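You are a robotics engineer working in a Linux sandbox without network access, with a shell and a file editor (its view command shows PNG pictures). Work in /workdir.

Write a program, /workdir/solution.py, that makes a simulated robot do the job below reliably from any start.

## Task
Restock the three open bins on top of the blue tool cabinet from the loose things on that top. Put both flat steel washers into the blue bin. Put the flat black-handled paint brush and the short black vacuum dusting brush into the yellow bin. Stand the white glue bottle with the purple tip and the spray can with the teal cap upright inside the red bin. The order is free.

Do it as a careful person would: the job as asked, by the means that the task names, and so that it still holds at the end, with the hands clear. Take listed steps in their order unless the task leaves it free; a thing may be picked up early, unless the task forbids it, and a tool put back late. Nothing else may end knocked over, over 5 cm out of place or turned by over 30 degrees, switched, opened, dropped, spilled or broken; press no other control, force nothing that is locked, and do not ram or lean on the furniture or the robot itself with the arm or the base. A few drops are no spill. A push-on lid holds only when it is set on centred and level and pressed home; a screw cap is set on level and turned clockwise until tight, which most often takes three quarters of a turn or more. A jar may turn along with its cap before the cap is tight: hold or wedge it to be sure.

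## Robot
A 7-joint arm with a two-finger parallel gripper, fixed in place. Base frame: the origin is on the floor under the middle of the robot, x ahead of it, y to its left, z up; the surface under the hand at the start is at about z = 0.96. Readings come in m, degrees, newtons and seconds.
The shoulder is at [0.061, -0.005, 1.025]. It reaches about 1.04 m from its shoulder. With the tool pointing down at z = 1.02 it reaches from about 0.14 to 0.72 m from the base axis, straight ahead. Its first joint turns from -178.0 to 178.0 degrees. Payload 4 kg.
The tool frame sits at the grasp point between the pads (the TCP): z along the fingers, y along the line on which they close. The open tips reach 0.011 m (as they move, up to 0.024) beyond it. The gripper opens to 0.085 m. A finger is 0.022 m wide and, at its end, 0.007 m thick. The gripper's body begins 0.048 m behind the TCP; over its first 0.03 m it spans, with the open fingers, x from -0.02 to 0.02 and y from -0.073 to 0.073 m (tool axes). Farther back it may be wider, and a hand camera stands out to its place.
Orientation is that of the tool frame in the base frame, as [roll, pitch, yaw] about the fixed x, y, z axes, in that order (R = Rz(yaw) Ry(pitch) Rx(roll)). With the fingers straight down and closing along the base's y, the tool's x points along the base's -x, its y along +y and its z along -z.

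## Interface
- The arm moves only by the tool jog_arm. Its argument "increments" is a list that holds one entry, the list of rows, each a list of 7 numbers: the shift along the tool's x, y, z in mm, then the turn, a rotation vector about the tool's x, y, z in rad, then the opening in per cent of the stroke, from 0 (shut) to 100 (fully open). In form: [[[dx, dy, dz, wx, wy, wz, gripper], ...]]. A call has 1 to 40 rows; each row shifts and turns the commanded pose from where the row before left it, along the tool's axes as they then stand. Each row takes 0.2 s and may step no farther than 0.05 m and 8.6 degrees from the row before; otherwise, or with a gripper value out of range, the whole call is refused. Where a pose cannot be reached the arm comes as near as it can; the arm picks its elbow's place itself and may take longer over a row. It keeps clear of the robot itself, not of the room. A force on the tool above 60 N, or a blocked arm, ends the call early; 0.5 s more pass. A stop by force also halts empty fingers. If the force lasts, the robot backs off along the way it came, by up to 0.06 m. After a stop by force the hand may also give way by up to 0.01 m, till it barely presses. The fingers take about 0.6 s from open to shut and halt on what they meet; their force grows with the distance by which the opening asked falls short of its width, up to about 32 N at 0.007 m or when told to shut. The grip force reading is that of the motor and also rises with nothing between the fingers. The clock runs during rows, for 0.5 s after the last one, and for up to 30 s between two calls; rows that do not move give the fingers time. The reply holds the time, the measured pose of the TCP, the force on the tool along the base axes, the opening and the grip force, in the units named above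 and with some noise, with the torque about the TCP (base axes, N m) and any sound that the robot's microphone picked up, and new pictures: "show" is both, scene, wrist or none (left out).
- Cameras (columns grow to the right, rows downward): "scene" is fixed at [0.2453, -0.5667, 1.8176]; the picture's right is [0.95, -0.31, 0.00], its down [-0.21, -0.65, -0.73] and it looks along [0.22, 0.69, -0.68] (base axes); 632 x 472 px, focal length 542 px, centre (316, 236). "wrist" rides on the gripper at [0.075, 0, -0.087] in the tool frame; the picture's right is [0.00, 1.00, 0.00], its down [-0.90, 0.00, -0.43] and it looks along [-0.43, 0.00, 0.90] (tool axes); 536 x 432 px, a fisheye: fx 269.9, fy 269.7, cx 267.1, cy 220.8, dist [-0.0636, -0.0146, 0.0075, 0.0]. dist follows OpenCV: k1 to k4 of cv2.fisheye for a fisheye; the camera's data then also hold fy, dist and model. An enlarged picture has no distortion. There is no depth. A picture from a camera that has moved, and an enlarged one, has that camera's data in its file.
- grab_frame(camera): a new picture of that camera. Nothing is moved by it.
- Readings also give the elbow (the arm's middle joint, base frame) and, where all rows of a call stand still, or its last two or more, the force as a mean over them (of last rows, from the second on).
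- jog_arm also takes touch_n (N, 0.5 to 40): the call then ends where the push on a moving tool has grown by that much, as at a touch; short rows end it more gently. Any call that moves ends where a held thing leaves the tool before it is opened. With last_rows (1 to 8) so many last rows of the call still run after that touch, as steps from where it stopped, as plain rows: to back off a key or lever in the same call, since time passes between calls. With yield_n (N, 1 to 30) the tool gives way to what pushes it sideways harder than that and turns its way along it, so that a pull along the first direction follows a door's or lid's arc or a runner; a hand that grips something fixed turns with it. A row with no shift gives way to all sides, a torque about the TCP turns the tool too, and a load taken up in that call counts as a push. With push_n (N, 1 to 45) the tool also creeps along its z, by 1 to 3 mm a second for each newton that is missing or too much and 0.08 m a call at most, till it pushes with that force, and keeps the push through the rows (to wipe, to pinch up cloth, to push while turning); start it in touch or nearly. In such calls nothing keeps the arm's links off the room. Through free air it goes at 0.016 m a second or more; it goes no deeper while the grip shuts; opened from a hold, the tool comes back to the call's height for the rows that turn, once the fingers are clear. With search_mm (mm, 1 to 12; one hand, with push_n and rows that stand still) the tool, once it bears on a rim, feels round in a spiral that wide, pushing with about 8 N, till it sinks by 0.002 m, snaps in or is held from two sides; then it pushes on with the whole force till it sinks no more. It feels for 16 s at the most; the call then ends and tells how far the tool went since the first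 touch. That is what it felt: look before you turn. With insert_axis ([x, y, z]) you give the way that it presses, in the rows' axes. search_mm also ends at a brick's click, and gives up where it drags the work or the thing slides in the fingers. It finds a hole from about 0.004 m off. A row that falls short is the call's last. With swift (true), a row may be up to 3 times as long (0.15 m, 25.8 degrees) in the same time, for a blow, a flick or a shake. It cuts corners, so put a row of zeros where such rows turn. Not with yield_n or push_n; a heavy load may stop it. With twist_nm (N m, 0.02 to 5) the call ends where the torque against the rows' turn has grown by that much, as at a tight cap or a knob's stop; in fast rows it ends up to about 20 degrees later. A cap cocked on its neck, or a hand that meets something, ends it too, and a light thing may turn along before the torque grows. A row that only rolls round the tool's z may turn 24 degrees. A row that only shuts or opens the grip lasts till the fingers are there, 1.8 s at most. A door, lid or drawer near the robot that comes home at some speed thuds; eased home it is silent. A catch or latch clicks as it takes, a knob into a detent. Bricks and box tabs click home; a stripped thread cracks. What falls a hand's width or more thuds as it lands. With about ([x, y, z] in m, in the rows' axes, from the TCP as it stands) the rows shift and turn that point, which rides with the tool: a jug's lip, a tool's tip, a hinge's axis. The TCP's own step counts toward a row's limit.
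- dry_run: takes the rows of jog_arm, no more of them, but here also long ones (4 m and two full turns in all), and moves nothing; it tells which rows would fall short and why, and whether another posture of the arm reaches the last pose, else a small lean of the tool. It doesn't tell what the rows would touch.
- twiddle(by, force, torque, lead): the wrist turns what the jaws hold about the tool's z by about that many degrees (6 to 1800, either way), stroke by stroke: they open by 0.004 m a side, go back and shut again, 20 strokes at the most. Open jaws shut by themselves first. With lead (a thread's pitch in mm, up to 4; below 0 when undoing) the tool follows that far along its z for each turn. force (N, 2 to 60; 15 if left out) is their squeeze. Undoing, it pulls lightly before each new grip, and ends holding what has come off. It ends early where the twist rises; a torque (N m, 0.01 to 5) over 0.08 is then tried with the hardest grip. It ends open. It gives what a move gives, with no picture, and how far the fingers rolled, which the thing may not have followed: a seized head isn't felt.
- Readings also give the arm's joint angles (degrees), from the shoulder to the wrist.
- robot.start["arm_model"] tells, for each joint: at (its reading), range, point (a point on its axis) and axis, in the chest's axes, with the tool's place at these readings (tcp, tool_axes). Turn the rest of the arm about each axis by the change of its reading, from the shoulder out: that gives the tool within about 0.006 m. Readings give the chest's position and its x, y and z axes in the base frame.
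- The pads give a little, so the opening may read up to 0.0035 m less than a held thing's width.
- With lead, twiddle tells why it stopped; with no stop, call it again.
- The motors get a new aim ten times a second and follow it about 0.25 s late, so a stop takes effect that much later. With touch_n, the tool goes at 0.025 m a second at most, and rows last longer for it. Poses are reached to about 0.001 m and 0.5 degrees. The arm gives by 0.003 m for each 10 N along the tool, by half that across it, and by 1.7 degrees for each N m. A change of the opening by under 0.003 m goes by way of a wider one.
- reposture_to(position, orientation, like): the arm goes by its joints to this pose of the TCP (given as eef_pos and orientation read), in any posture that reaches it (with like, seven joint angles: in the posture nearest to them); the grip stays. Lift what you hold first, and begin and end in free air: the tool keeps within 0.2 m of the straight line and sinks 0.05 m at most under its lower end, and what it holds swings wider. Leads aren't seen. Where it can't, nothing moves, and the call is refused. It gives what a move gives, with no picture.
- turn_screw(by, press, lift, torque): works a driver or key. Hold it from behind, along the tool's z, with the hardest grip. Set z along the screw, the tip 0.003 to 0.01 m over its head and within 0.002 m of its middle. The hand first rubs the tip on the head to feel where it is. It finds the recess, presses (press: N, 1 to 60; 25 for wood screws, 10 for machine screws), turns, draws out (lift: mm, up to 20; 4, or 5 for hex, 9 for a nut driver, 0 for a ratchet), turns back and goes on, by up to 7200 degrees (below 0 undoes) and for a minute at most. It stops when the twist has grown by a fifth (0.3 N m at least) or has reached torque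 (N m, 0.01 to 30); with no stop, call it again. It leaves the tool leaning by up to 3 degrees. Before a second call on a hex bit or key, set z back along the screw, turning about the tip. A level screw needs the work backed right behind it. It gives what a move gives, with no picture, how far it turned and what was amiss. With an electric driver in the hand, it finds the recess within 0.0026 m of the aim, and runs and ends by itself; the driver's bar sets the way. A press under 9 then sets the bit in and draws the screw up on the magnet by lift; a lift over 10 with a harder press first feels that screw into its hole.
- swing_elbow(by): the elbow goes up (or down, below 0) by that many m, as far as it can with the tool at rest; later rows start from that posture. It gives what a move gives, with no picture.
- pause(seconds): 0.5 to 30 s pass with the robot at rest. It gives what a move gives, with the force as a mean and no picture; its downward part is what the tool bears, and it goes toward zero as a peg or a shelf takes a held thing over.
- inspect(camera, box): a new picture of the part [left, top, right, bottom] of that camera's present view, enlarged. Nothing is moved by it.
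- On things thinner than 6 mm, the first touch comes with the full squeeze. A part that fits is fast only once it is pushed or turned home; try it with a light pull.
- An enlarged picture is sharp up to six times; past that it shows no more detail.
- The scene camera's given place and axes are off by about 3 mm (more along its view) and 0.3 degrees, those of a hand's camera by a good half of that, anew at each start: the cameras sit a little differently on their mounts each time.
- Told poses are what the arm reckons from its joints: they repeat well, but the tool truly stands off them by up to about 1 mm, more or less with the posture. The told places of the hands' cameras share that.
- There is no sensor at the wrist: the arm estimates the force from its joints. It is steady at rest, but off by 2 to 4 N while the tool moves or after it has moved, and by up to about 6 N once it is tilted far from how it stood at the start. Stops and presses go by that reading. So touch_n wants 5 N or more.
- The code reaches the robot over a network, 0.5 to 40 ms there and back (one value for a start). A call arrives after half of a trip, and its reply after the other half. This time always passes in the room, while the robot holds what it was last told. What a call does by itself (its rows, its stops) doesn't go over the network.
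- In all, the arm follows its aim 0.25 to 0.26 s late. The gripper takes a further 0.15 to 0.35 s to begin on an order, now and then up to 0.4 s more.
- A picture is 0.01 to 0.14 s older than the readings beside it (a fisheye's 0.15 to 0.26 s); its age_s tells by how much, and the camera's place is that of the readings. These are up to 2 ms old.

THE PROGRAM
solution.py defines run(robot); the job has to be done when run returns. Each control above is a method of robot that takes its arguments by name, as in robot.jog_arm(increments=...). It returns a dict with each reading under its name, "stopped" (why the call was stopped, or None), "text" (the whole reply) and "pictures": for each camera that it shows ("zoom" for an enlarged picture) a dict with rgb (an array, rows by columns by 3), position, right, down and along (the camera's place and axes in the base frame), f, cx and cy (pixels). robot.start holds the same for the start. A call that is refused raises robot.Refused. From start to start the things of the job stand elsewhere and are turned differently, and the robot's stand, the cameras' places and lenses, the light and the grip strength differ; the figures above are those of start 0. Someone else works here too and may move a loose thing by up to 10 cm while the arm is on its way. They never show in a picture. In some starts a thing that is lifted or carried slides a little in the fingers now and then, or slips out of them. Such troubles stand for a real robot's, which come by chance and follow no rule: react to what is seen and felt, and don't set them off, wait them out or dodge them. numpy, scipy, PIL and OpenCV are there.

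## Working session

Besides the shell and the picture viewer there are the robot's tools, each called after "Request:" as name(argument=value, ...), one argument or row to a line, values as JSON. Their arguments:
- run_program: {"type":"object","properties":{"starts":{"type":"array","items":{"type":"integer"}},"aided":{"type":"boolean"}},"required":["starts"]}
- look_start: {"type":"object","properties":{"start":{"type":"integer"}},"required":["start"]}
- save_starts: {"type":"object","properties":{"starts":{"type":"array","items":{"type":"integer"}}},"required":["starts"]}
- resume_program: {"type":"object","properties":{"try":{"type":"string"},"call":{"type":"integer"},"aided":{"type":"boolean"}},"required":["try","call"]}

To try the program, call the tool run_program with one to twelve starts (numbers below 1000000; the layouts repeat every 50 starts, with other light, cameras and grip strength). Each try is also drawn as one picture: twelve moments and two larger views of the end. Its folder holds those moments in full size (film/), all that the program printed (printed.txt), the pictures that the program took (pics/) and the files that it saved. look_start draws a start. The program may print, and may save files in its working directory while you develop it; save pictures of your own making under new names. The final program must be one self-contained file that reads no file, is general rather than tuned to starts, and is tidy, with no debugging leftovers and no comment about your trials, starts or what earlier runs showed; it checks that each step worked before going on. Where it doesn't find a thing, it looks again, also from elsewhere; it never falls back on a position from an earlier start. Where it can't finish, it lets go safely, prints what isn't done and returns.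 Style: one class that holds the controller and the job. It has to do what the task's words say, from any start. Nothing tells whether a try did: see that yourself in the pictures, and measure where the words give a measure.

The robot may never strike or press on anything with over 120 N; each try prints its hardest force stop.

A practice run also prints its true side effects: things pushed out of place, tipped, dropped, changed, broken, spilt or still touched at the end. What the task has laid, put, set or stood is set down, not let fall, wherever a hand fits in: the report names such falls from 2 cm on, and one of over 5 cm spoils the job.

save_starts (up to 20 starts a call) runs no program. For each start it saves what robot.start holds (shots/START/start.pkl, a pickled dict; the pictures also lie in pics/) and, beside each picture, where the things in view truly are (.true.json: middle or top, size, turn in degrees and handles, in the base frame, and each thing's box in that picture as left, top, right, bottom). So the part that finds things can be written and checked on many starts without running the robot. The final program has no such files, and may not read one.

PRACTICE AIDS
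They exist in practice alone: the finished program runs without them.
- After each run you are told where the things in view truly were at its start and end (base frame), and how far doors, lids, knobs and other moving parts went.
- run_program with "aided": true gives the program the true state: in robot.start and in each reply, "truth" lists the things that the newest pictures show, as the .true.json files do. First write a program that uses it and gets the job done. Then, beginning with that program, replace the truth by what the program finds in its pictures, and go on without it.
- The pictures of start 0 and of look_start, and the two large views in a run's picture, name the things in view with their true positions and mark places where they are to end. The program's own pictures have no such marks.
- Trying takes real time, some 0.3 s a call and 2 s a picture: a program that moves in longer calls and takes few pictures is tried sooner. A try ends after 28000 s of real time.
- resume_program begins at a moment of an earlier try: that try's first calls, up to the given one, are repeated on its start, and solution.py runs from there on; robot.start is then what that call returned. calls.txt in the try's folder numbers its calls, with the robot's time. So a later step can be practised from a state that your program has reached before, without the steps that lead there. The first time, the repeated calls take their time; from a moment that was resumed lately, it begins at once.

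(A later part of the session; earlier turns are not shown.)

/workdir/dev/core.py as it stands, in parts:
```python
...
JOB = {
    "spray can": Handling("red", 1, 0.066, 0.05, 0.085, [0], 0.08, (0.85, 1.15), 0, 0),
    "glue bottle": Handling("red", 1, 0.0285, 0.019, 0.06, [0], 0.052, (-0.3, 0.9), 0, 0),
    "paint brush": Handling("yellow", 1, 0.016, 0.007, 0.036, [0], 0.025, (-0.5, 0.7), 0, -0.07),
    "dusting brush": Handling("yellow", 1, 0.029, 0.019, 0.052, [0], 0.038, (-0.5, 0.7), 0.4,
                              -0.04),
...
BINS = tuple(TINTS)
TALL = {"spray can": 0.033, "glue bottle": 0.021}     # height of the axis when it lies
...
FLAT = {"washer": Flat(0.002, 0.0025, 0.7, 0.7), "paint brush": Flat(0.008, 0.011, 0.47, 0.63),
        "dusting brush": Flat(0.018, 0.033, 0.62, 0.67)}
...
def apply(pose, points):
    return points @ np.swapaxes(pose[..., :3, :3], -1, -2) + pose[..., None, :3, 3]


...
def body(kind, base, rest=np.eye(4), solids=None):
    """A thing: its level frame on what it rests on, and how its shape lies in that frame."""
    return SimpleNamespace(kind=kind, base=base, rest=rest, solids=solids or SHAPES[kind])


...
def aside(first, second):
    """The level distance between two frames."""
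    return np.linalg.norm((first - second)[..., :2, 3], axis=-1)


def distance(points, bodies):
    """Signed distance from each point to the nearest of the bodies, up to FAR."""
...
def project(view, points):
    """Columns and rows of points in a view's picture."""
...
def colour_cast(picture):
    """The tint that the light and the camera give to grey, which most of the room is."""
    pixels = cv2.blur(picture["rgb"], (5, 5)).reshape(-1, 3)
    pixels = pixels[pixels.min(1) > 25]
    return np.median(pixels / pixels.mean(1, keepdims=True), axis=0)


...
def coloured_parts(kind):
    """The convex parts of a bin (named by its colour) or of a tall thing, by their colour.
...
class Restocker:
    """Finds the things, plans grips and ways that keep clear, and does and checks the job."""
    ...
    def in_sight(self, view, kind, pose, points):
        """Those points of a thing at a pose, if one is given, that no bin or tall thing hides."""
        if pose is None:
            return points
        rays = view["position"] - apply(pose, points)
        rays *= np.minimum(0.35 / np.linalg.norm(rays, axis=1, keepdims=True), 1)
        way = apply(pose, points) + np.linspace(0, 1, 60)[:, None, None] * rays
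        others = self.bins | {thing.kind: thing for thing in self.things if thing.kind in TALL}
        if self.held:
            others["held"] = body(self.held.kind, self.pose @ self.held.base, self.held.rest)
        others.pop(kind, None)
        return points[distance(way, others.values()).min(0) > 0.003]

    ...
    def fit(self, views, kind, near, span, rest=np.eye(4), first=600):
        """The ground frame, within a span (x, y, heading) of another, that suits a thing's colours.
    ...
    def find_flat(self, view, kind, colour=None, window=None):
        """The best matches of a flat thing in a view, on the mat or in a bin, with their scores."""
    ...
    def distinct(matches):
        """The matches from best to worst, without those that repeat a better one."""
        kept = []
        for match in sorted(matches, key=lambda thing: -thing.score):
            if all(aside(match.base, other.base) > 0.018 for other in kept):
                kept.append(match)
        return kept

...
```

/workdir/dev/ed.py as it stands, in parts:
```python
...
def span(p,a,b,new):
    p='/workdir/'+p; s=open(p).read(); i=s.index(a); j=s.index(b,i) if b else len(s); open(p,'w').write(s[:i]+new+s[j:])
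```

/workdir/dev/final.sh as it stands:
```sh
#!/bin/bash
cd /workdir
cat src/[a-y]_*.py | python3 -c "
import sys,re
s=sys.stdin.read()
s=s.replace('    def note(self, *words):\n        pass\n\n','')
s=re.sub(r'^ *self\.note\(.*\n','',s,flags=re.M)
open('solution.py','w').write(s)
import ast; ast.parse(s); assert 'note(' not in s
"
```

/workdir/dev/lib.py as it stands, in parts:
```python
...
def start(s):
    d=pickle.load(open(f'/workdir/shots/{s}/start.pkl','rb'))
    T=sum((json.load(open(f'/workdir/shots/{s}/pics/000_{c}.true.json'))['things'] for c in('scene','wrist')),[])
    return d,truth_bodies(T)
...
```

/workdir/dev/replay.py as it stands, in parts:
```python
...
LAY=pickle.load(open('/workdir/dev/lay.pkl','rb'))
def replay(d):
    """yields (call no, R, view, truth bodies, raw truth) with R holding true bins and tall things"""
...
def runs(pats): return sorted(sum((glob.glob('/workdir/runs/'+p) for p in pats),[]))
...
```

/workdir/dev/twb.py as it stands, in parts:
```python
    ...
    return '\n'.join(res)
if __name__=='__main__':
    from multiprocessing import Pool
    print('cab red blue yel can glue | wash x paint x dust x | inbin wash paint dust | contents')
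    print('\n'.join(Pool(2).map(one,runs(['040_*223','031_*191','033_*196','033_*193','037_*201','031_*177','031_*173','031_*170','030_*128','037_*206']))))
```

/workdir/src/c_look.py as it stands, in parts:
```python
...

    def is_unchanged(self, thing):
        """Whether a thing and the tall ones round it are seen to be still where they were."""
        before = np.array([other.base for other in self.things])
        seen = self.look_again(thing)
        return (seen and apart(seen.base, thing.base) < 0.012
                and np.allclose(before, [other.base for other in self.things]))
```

```bash
cd /workdir; cat dev/replay.py; cat dev/tail_log.py; cat dev/cast.py
```

```text
import os; os.environ['OMP_NUM_THREADS']=os.environ['OPENBLAS_NUM_THREADS']='1'
from lib import *
LAY=pickle.load(open('/workdir/dev/lay.pkl','rb'))
def replay(d):
    """yields (call no, R, view, truth bodies, raw truth) with R holding true bins and tall things"""
    st,L=pickle.load(open(d+'/log.pkl','rb')); s=int(d.split('start')[-1])%50
    R=Restocker(types.SimpleNamespace(start=st)); cab,bins,things=LAY[s]
    R.cabinet=body('cabinet',cab.base); R.bins={c:body('bin',b.base) for c,b in bins.items()}; tall={t.kind:body(t.kind,t.base) for t in things if t.kind in TALL}
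    for i,(n,k,r) in enumerate(L,1):
        if 'eef_pos' in r: R.reading=r
        if n in('grab_frame','inspect'):
            T=truth_bodies(r['truth']); tall.update({t.kind:t for t in T if t.kind in TALL}); R.things=list(tall.values())
            v=R.view(list(r['pictures'].values())[0],k['camera']); v['zoom']=n=='inspect'
            yield i,R,v,T,r['truth']
def runs(pats): return sorted(sum((glob.glob('/workdir/runs/'+p) for p in pats),[]))
def onmat(raw,word): return [t for t in raw if word in t['name'] and t['centre'][2]<{'paint':0.9675,'dusting':0.981,'washer':0.9625}[word]]


import pickle as _pickle, time as _time, traceback as _tb
NAMES={'black dusting brush attachment':'dusting brush','black-handled paint brush':'paint brush','contact cleaner can':'spray can','glue bottle':'glue bottle','parts bin':'bin','washer':'washer','toothbrush':'toothbrush'}
def truth_bodies(things):
    out=[]
    for t in things:
        k=NAMES.get(t['name'])
        if not k: continue
        c=t.get('centre',t.get('top')); yaw=np.radians(t['yaw'])
        if k=='dusting brush': b=body(k,ground(c[0],c[1],yaw+np.radians(87))@shift(0,0.0145),lying(0.018,-1.9))
        elif k=='toothbrush': b=body(k,ground(c[0],c[1],yaw,0.004),solids=[(0,0,0.0085,0.095,0.0075,0.0085,0)])
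        else: b=body(k,ground(c[0],c[1],yaw+np.pi/2))
        if not any(o.kind==k and np.linalg.norm(o.base[:2,3]-b.base[:2,3])<0.005 for o in out): out.append(b)
    return out
class Spy:
    def __init__(s,robot):
        s._r=robot; s.start=robot.start; s.Refused=robot.Refused; s.f=open('notes.txt','w'); s.log=[]; s.truth=[]; s.n=0
    def __getattr__(s,name):
        def call(**kw):
            r=getattr(s._r,name)(**kw); s.n+=1
            s.log.append((name,kw,r))
            if r.get('truth'): s.truth=r['truth']
            if 'eef_pos' in r:
                o={k:v for k,v in kw.items() if k!='increments'}
                print(f"#{s.n}",name,len(kw['increments'][0]) if 'increments' in kw else '',o or '','t',r['clock'],r['eef_pos'],r['orientation'],'F',r['force'],'w',r['gripper_width'],r['finger_force'],'q',[round(v) for v in r['joint angles']],r['stopped'] or '',[l for l in r['text'].split('\n') if 'heard' in l or 'short' in l] or '',file=s.f,flush=True)
            else: print(f"#{s.n}",name,kw,file=s.f,flush=True)
            return r
        return call
class Logged(Restocker):
    def note(s,*w):
        print('   ',f'[{_time.process_time():.0f}]',*[round(float(x),3) if isinstance(x,(float,np.floating)) else x.round(3).tolist() if isinstance(x,np.ndarray) else x for x in w],file=s.robot.f,flush=True)
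def run(robot):
    spy=Spy(robot)
    try: Dev(spy).run()
    except Exception: _tb.print_exc(); _tb.print_exc(file=spy.f)
    finally:
        spy.f.flush(); _pickle.dump((dict(robot.start),[(n,k,dict(r)) for n,k,r in spy.log]),open('log.pkl','wb'))
Dev=Logged
from replay import *
def cast(rgb):
    p=cv2.blur(rgb,(5,5))[::4,::4].reshape(-1,3).astype(float); p=p[(p.min(1)>25)&(p.max(1)<245)]
    return np.median(p/p.mean(1,keepdims=True),axis=0)
out=[]
for d in runs(['03[1237]_*','040_*','039_*','02[89]_*','030_*']):
    try: st,L=pickle.load(open(d+'/log.pkl','rb'))
    except Exception: continue
    c0=cast(st['pictures']['wrist']['rgb']); s0=cast(st['pictures']['scene']['rgb'])
    cs=np.array([cast(r['pictures']['wrist']['rgb']) for n,k,r in L if n=='grab_frame' and k['camera']=='wrist'][:25])
    px=[];pw=[]
    for n,k,r in L:
        if n=='grab_frame' and k['camera']=='wrist':
            v=r['pictures']['wrist']
            for t in r.get('truth') or []:
                if t['name']=='glue bottle' and 'centre' in t and abs(t['centre'][2]-1.047)<0.001:
                    c=np.array(t['centre']); 
                    if np.linalg.norm((v['position']-c)[:2])<0.06 and v['position'][2]>1.2:
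                        u,w=project(v,ring(0.01,0.061,24)+c); b=cv2.GaussianBlur(v['rgb'],(0,0),0.7); px.append(b[w.round().astype(int),u.round().astype(int)])
    if not px: continue
    px=np.vstack(px)[None]; h=cv2.cvtColor(px,cv2.COLOR_RGB2HSV)[0]; h2=cv2.cvtColor(np.uint8((px/c0).clip(0,255)),cv2.COLOR_RGB2HSV)[0]
    q=lambda a:np.percentile(a,[3,50,97]).astype(int)
    out.append((c0[0]/c0[2],f"{d[-12:-8]}{d[-3:]} R/B {c0[0]/c0[2]:.2f} G {c0[1]:.2f} run {np.percentile(cs[:,0]/cs[:,2],[5,50,95]).round(2)} scene {s0[0]/s0[2]:.2f} {s0[1]:.2f} hue {q(h[:,0])} sat {q(h[:,1])} v {q(h[:,2])[0]} -> {q(h2[:,0])} {q(h2[:,1])}"))
out.sort()
print(len(out)); print('\n'.join(o[1] for o in out[:6]+out[len(out)//2-2:len(out)//2+2]+out[-10:]))
```

```bash
cd /workdir; cat dev/lib.py | head -40; cat dev/core.py | head -5; cat > dev/tbr.py <<'EOF'
from replay import *
def lev(p):
    px=cv2.blur(p['rgb'],(5,5)).reshape(-1,3); px=px[px.min(1)>25]
    return np.percentile(px.mean(1),90)
A=[]
for s in [*range(50),*range(1000,1100)]:
    st=pickle.load(open(f'/workdir/shots/{s}/start.pkl','rb'))
    A.append((s,lev(st['pictures']['wrist']),lev(st['pictures']['scene'])))
A=np.array(A)
for j in (1,2):
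    print(np.percentile(A[:,j],[0,3,10,25,50,75,90,100]).round(), A[np.argsort(A[:,j])[:5]][:,[0,j]].round().tolist())
print(np.corrcoef(A[:,1],A[:,2])[0,1])
EOF
cd dev && python3 tbr.py
```

```text
import sys,glob,json,pickle,time,types,numpy as np,cv2
src=''.join(open(f).read() for f in sorted(glob.glob('/workdir/src/[a-y]_*.py')))
open('/workdir/dev/core.py','w').write(src)
sys.path.insert(0,'/workdir/dev')
from core import *
NAMES={'black dusting brush attachment':'dusting brush','black-handled paint brush':'paint brush','contact cleaner can':'spray can','glue bottle':'glue bottle','parts bin':'bin','washer':'washer'}
def truth_bodies(things):
    out=[]
    for t in things:
        k=NAMES.get(t['name'])
        if not k: continue
        c=t.get('centre',t.get('top')); yaw=np.radians(t['yaw'])
        if k=='dusting brush': b=body(k,ground(c[0],c[1],yaw+np.radians(87))@shift(0,0.0145),lying(0.018,-1.9))
        else: b=body(k,ground(c[0],c[1],yaw+np.pi/2))
        if not any(o.kind==k and np.linalg.norm(o.base[:2,3]-b.base[:2,3])<0.005 for o in out): out.append(b)
    return out
def start(s):
    d=pickle.load(open(f'/workdir/shots/{s}/start.pkl','rb'))
    T=sum((json.load(open(f'/workdir/shots/{s}/pics/000_{c}.true.json'))['things'] for c in('scene','wrist')),[])
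    return d,truth_bodies(T)
def err(b,T):
    if b is None: return 'NONE'
    c=[t for t in T if t.kind==b.kind]
    if not c: return '?'
    t=min(c,key=lambda t:np.linalg.norm(t.base[:2,3]-b.base[:2,3])); d=1000*(b.base[:2,3]-t.base[:2,3])
    return f"({d[0]:.0f},{d[1]:.0f}"+(f",{np.degrees(wrap(heading_of(b.base)-heading_of(t.base))):.0f}" if b.kind in('bin','paint brush','dusting brush') else '')+')'
"""Restock the three bins on the tool cabinet from the loose things on its top.

Lengths are in metres, angles in radians, and poses are 4 x 4 matrices in the base frame.
Most helpers work on whole batches of poses, so that plans and fits can be found by sampling.
"""
[111. 131. 137. 148. 156. 167. 178. 206.] [[1038.0, 111.0], [34.0, 115.0], [1059.0, 127.0], [1034.0, 128.0], [1097.0, 130.0]]
[161. 168. 172. 178. 190. 201. 210. 236.] [[17.0, 161.0], [48.0, 165.0], [1082.0, 166.0], [41.0, 167.0], [1020.0, 168.0]]
0.2514259130535796
```

```bash
cd /workdir; python3 - <<'EOF'
import sys; sys.path.insert(0,'dev'); from ed import *
sub('src/a_head.py','''    """The tint that the light and the camera give to grey, which most of the room is."""
    pixels = cv2.blur(picture["rgb"], (5, 5)).reshape(-1, 3)
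    pixels = pixels[pixels.min(1) > 25]
    return np.median(pixels / pixels.mean(1, keepdims=True), axis=0)
''','''    """How the light and the camera tint and dim grey, which most of the room is."""
    pixels = cv2.blur(picture["rgb"], (5, 5)).reshape(-1, 3)
    pixels = pixels[pixels.min(1) > 25]
    brightness = pixels.mean(1, keepdims=True)
    return np.median(pixels / brightness, axis=0) * min(np.percentile(brightness, 90) / 155, 1)
''')
sub('src/b_see.py','''        """Those points of a thing at a pose, if one is given, that no bin or tall thing hides."""''',
'''        """Those points of a thing at a pose, if one is given, that nothing else hides."""''')
sub('src/b_see.py','''        return points[distance(way, others.values()).min(0) > 0.003]''',
'''        return points[distance(way, [self.cabinet, *others.values()]).min(0) > 0.003]''')
EOF
cat > dev/tbr2.py <<'EOF'
from replay import *
import core, importlib.util
sp=importlib.util.spec_from_file_location('old','/workdir/dev/final_v2.py'); old=importlib.util.module_from_spec(sp); sp.loader.exec_module(old)
new_cast,new_sight=core.colour_cast,Restocker.in_sight
def one(d):
    res=[]
    for wb in (0,1):
        core.colour_cast=new_cast if wb else old.colour_cast
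        Restocker.in_sight=new_sight if wb else old.Restocker.in_sight
        s=int(d.split('start')[-1])%50; cab,bins,things=LAY[s]
        M={k:[] for k in [*BINS,*TALL]}; prev=None; V=[]
        for i,R,v,T,raw in replay(d):
            V.append(v)
            if prev is not None and not v['on_hand'] and prev['on_hand'] and not prev['zoom']:
                for c in BINS:
                    if np.linalg.norm(prev['position'][:2]-bins[c].base[:2,3])<0.06 and R.reading['gripper_width']>0.08 and prev['position'][2]>1.3 and len(M[c])<2:
                        M[c].append(R.fit([prev,v],c,bins[c].base,(0.015,0.015,0.1))[1])
                for t in things:
                    if t.kind in TALL and R.reading['finger_force']<1.5 and np.linalg.norm(prev['position'][:2]-t.base[:2,3])<0.16 and any(u.kind==t.kind and aside(u.base,t.base)<0.003 for u in T):
                        M[t.kind].append(R.fit([prev,v],t.kind,t.base,(0.015,0.015,0))[1])
            prev=v
        o=[max(m,default=0.) for m in M.values()]
        R.things=[body(t.kind,t.base) for t in things if t.kind in TALL]
        close=[v for v in V[2:13] if v['zoom']]
        for k in FLAT:
            f=R.distinct([t for v in close for t in R.find_flat(v,k)]); n=JOB[k].count
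            o+=[f[n-1].score if len(f)>=n else 0, len(f)-n]
        R.things=[]
        Z=[v for v in V if v['zoom']]
        for k in FLAT:
            col=JOB[k].bin; v=[v for v in Z if np.linalg.norm(v['position'][:2]-bins[col].base[:2,3])<0.07][-1]
            f=R.find_flat(v,k,col); n=JOB[k].count
            o+=[f[n-1].score if len(f)>=n else 0]
        res.append(d[-4:]+' '+' '.join(f'{x:.2f}'.lstrip('0') if isinstance(x,(float,np.floating)) else str(x) for x in o))
    return '\n'.join(res)
if __name__=='__main__':
    from multiprocessing import Pool
    print('red blue yel can glue | wash x paint x dust x | inbin wash paint dust')
    print('\n'.join(Pool(2).map(one,runs(['047_*','041_*223']))))
EOF
cd dev && time python3 tbr2.py
```

```text
red blue yel can glue | wash x paint x dust x | inbin wash paint dust
t223 .23 .19 .18 .26 .77 .99 0 .73 1 .86 1 .98 .89 .86
t223 .24 .19 .18 .26 .77 .99 0 .73 1 .86 1 .98 .89 .86
1016 .30 .19 .26 .17 .29 .99 0 .69 1 .86 3 .98 .80 .77
1016 .30 .19 .28 .17 .29 .99 0 .69 1 .86 3 .98 .80 .77
1020 .29 .21 .35 .26 .27 .99 0 .71 1 .86 0 .99 .79 .89
1020 .29 .21 .20 .26 .27 .99 0 .71 1 .86 0 .99 .79 .89
1034 .26 .21 .12 .25 .35 .99 0 .58 0 .88 1 .97 .82 .81
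1034 .27 .29 .19 .27 .25 .99 0 .58 0 .88 1 .98 .83 .82
1038 .20 .14 .13 .14 .44 .99 0 .69 1 .88 2 .98 .65 .77
1038 .21 .18 .14 .13 .18 .99 0 .70 1 .88 2 .98 .69 .81
1067 .34 .26 .23 .16 .24 .99 0 .69 1 .85 0 .98 .80 .88
1067 .32 .26 .22 .16 .24 .99 0 .69 1 .85 0 .98 .80 .88
1093 .16 .19 .22 .09 1.36 .99 0 .75 1 .81 0 .99 .76 .86
1093 .15 .19 .22 .09 1.36 .99 0 .75 1 .81 0 .99 .76 .86
rt17 .20 .25 .19 .27 .24 .99 0 .70 1 .89 0 .98 .71 .87
rt17 .19 .25 .20 .27 .23 .99 0 .70 1 .89 0 .98 .71 .87
rt30 .21 .23 .18 .33 .37 .98 0 .68 1 .86 0 .98 .78 .78
rt30 .21 .23 .18 .33 .37 .98 0 .68 1 .86 0 .98 .78 .78
art4 .24 .24 .18 .27 .22 .93 0 .63 1 .87 1 .97 .85 .83
art4 .24 .26 .18 .27 .20 .93 0 .63 1 .87 1 .97 .86 .83
real	2m2.300s
user	3m9.924s
sys	0m6.413s
```

```bash
cd /workdir/dev; cat > tbr3.py <<'EOF'
from replay import *
ims=[]
for d in runs(['047_*1093','041_*223']):
    s=int(d.split('start')[-1])%50; cab,bins,things=LAY[s]; prev=None
    print(d, open(d+'/printed.txt').read()[:300])
    for i,R,v,T,raw in replay(d):
        if prev is not None and not v['on_hand'] and prev['on_hand'] and not prev['zoom']:
            for t in things:
                if t.kind=='glue bottle' and R.reading['finger_force']<1.5 and np.linalg.norm(prev['position'][:2]-t.base[:2,3])<0.16 and any(u.kind==t.kind and aside(u.base,t.base)<0.003 for u in T):
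                    m=R.fit([prev,v],t.kind,t.base,(0.015,0.015,0))[1]
                    print(i,round(m,2),prev['position'].round(3),[(u['centre'],u['tilt']) for u in raw if 'glue' in u['name']])
                    if m>0.6:
                        for w in (prev,v):
                            im=w['rgb'].copy(); u,x=project(w,apply(t.base,np.vstack(coloured_parts('glue bottle')['purple'])[::6]))
                            for a,b in zip(u,x): cv2.circle(im,(int(a),int(b)),1,(0,255,0),-1)
                            ims.append(cv2.resize(im,(536,432)))
        prev=v
cv2.imwrite('v.png',np.vstack([np.hstack(ims[i:i+2]) for i in range(0,min(len(ims),6),2)])[...,::-1])
EOF
python3 tbr3.py
```

```text
/workdir/runs/041_start223 
3 0.11 [5.100e-01 1.000e-03 1.411e+00] [([0.474, -0.082, 1.047], 0)]
34 0.2 [ 0.576 -0.137  1.331] [([0.474, -0.082, 1.047], 0)]
37 0.28 [ 0.523 -0.174  1.235] [([0.474, -0.082, 1.047], 0)]
40 0.75 [ 0.559 -0.15   1.201] [([0.474, -0.082, 1.047], 0)]
60 0.08 [ 0.476 -0.082  1.33 ] [([0.474, -0.082, 1.047], 0)]
64 0.09 [ 0.463 -0.086  1.276] [([0.474, -0.082, 1.047], 0)]
67 0.18 [ 0.49  -0.076  1.229] [([0.474, -0.082, 1.047], 0)]
/workdir/runs/047_start1093 
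3 0.11 [ 0.511 -0.     1.411] [([0.425, -0.09, 1.047], 0)]
40 1.37 [ 0.418 -0.204  1.235] [([0.425, -0.09, 1.047], 0)]
62 0.07 [ 0.422 -0.088  1.33 ] [([0.425, -0.09, 1.047], 0)]
66 0.11 [ 0.435 -0.074  1.275] [([0.425, -0.09, 1.047], 0)]
69 0.15 [ 0.447 -0.058  1.224] [([0.425, -0.09, 1.047], 0)]
```

View /workdir/dev/v.png

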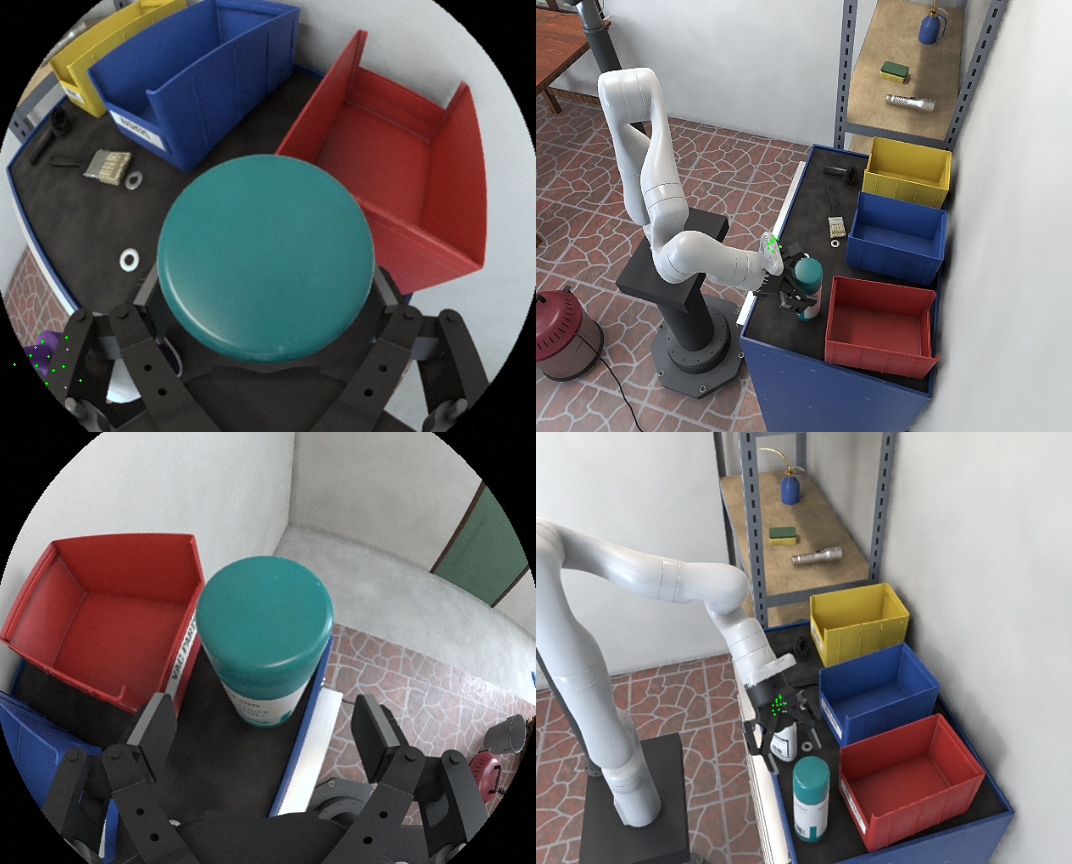

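```bash
cd /workdir; dev/final.sh; cp solution.py dev/final_v3.py; wc -l solution.py; awk 'length>100' solution.py | wc -l; grep -n -i -E "truth|pickle|open\(|note\(|debug|start [0-9]" solution.py; python3 -m pyflakes solution.py 2>&1 | head; grep -n -B2 -A1 -e '# -----' solution.py
```

```text
1360 solution.py
0
python3.13: No module named pyflakes
428-        return tried[costs.argmin()], costs.min()
429-
430:    # ---------------------------------------------------------------- seeing
431-
--
849-        return (seen and apart(seen.base, thing.base) < 0.012
850-                and np.allclose(before, [other.base for other in self.things]))
851:    # ---------------------------------------------------------------- planning
852-
--
1080-        return ways(best[None])[0, 1:]
1081-
1082:    # ---------------------------------------------------------------- moving
1083-
--
1167-            self.jog([self.aim] * 3)
1168-
1169:    # ---------------------------------------------------------------- the job
1170-
```

```bash
cd /workdir; python3 - <<'EOF'
import sys; sys.path.insert(0,'dev'); from ed import *
s=open('src/c_look.py').read()
open('src/c_look.py','w').write(s.rstrip('\n')+'\n\n')
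EOF
grep -n -A4 "found = min(found" src/c_look.py
```

```text
157:        found = min(found[:JOB[thing.kind].count], default=None,
158-                    key=lambda other: aside(other.base, thing.base))
159-        self.note("again", thing.kind, found and found.base[:3, 3], found and apart(found.base, thing.base))
160-        return found
161-
```

```bash
cd /workdir; python3 - <<'EOF'
import sys; sys.path.insert(0,'dev'); from ed import *
span('src/c_look.py','        found = min(found[:JOB','\n    def is_unchanged','''        return min(found[:JOB[thing.kind].count], default=None,
                   key=lambda other: aside(other.base, thing.base))
''')
EOF
dev/final.sh; cp solution.py dev/final_v3.py; sed -n 830,855p solution.py
python3 - <<'EOF'
import ast,re
s=open('/workdir/solution.py').read(); t=ast.parse(s)
names=[n.name for n in ast.walk(t) if isinstance(n,ast.FunctionDef)]+[x.id for n in t.body if isinstance(n,ast.Assign) for x in n.targets]
print('unused:',[n for n in names if len(re.findall(r'\b'+n+r'\b',s))<2])
EOF
```

```text
        return moved

    def look_again(self, thing, from_afar=False):
        """A fresh sighting of a thing near its last place, or None."""
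        views = [self.glance(), self.glance("scene")]
        self.look_round(views)
        if thing.kind in TALL:
            found = self.find_tall(views, thing.kind, thing.base, (0.13, 0.13))
        else:
            view = self.close_up(thing.base[:3, 3], 0.14) if from_afar else views[0]
            found = self.find_flat(view, thing.kind, self.bin_of(thing), (thing.base, 0.16))
        return min(found[:JOB[thing.kind].count], default=None,
                   key=lambda other: aside(other.base, thing.base))

    def is_unchanged(self, thing):
        """Whether a thing and the tall ones round it are seen to be still where they were."""
        before = np.array([other.base for other in self.things])
        seen = self.look_again(thing)
        return (seen and apart(seen.base, thing.base) < 0.012
                and np.allclose(before, [other.base for other in self.things]))

    # ---------------------------------------------------------------- planning

    def obstacles(self, without=None):
        """What the hand keeps well clear of, and the low things that it may come close to."""
        things = [thing for thing in self.things + sum(self.contents.values(), [])
unused: ['__init__']
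```

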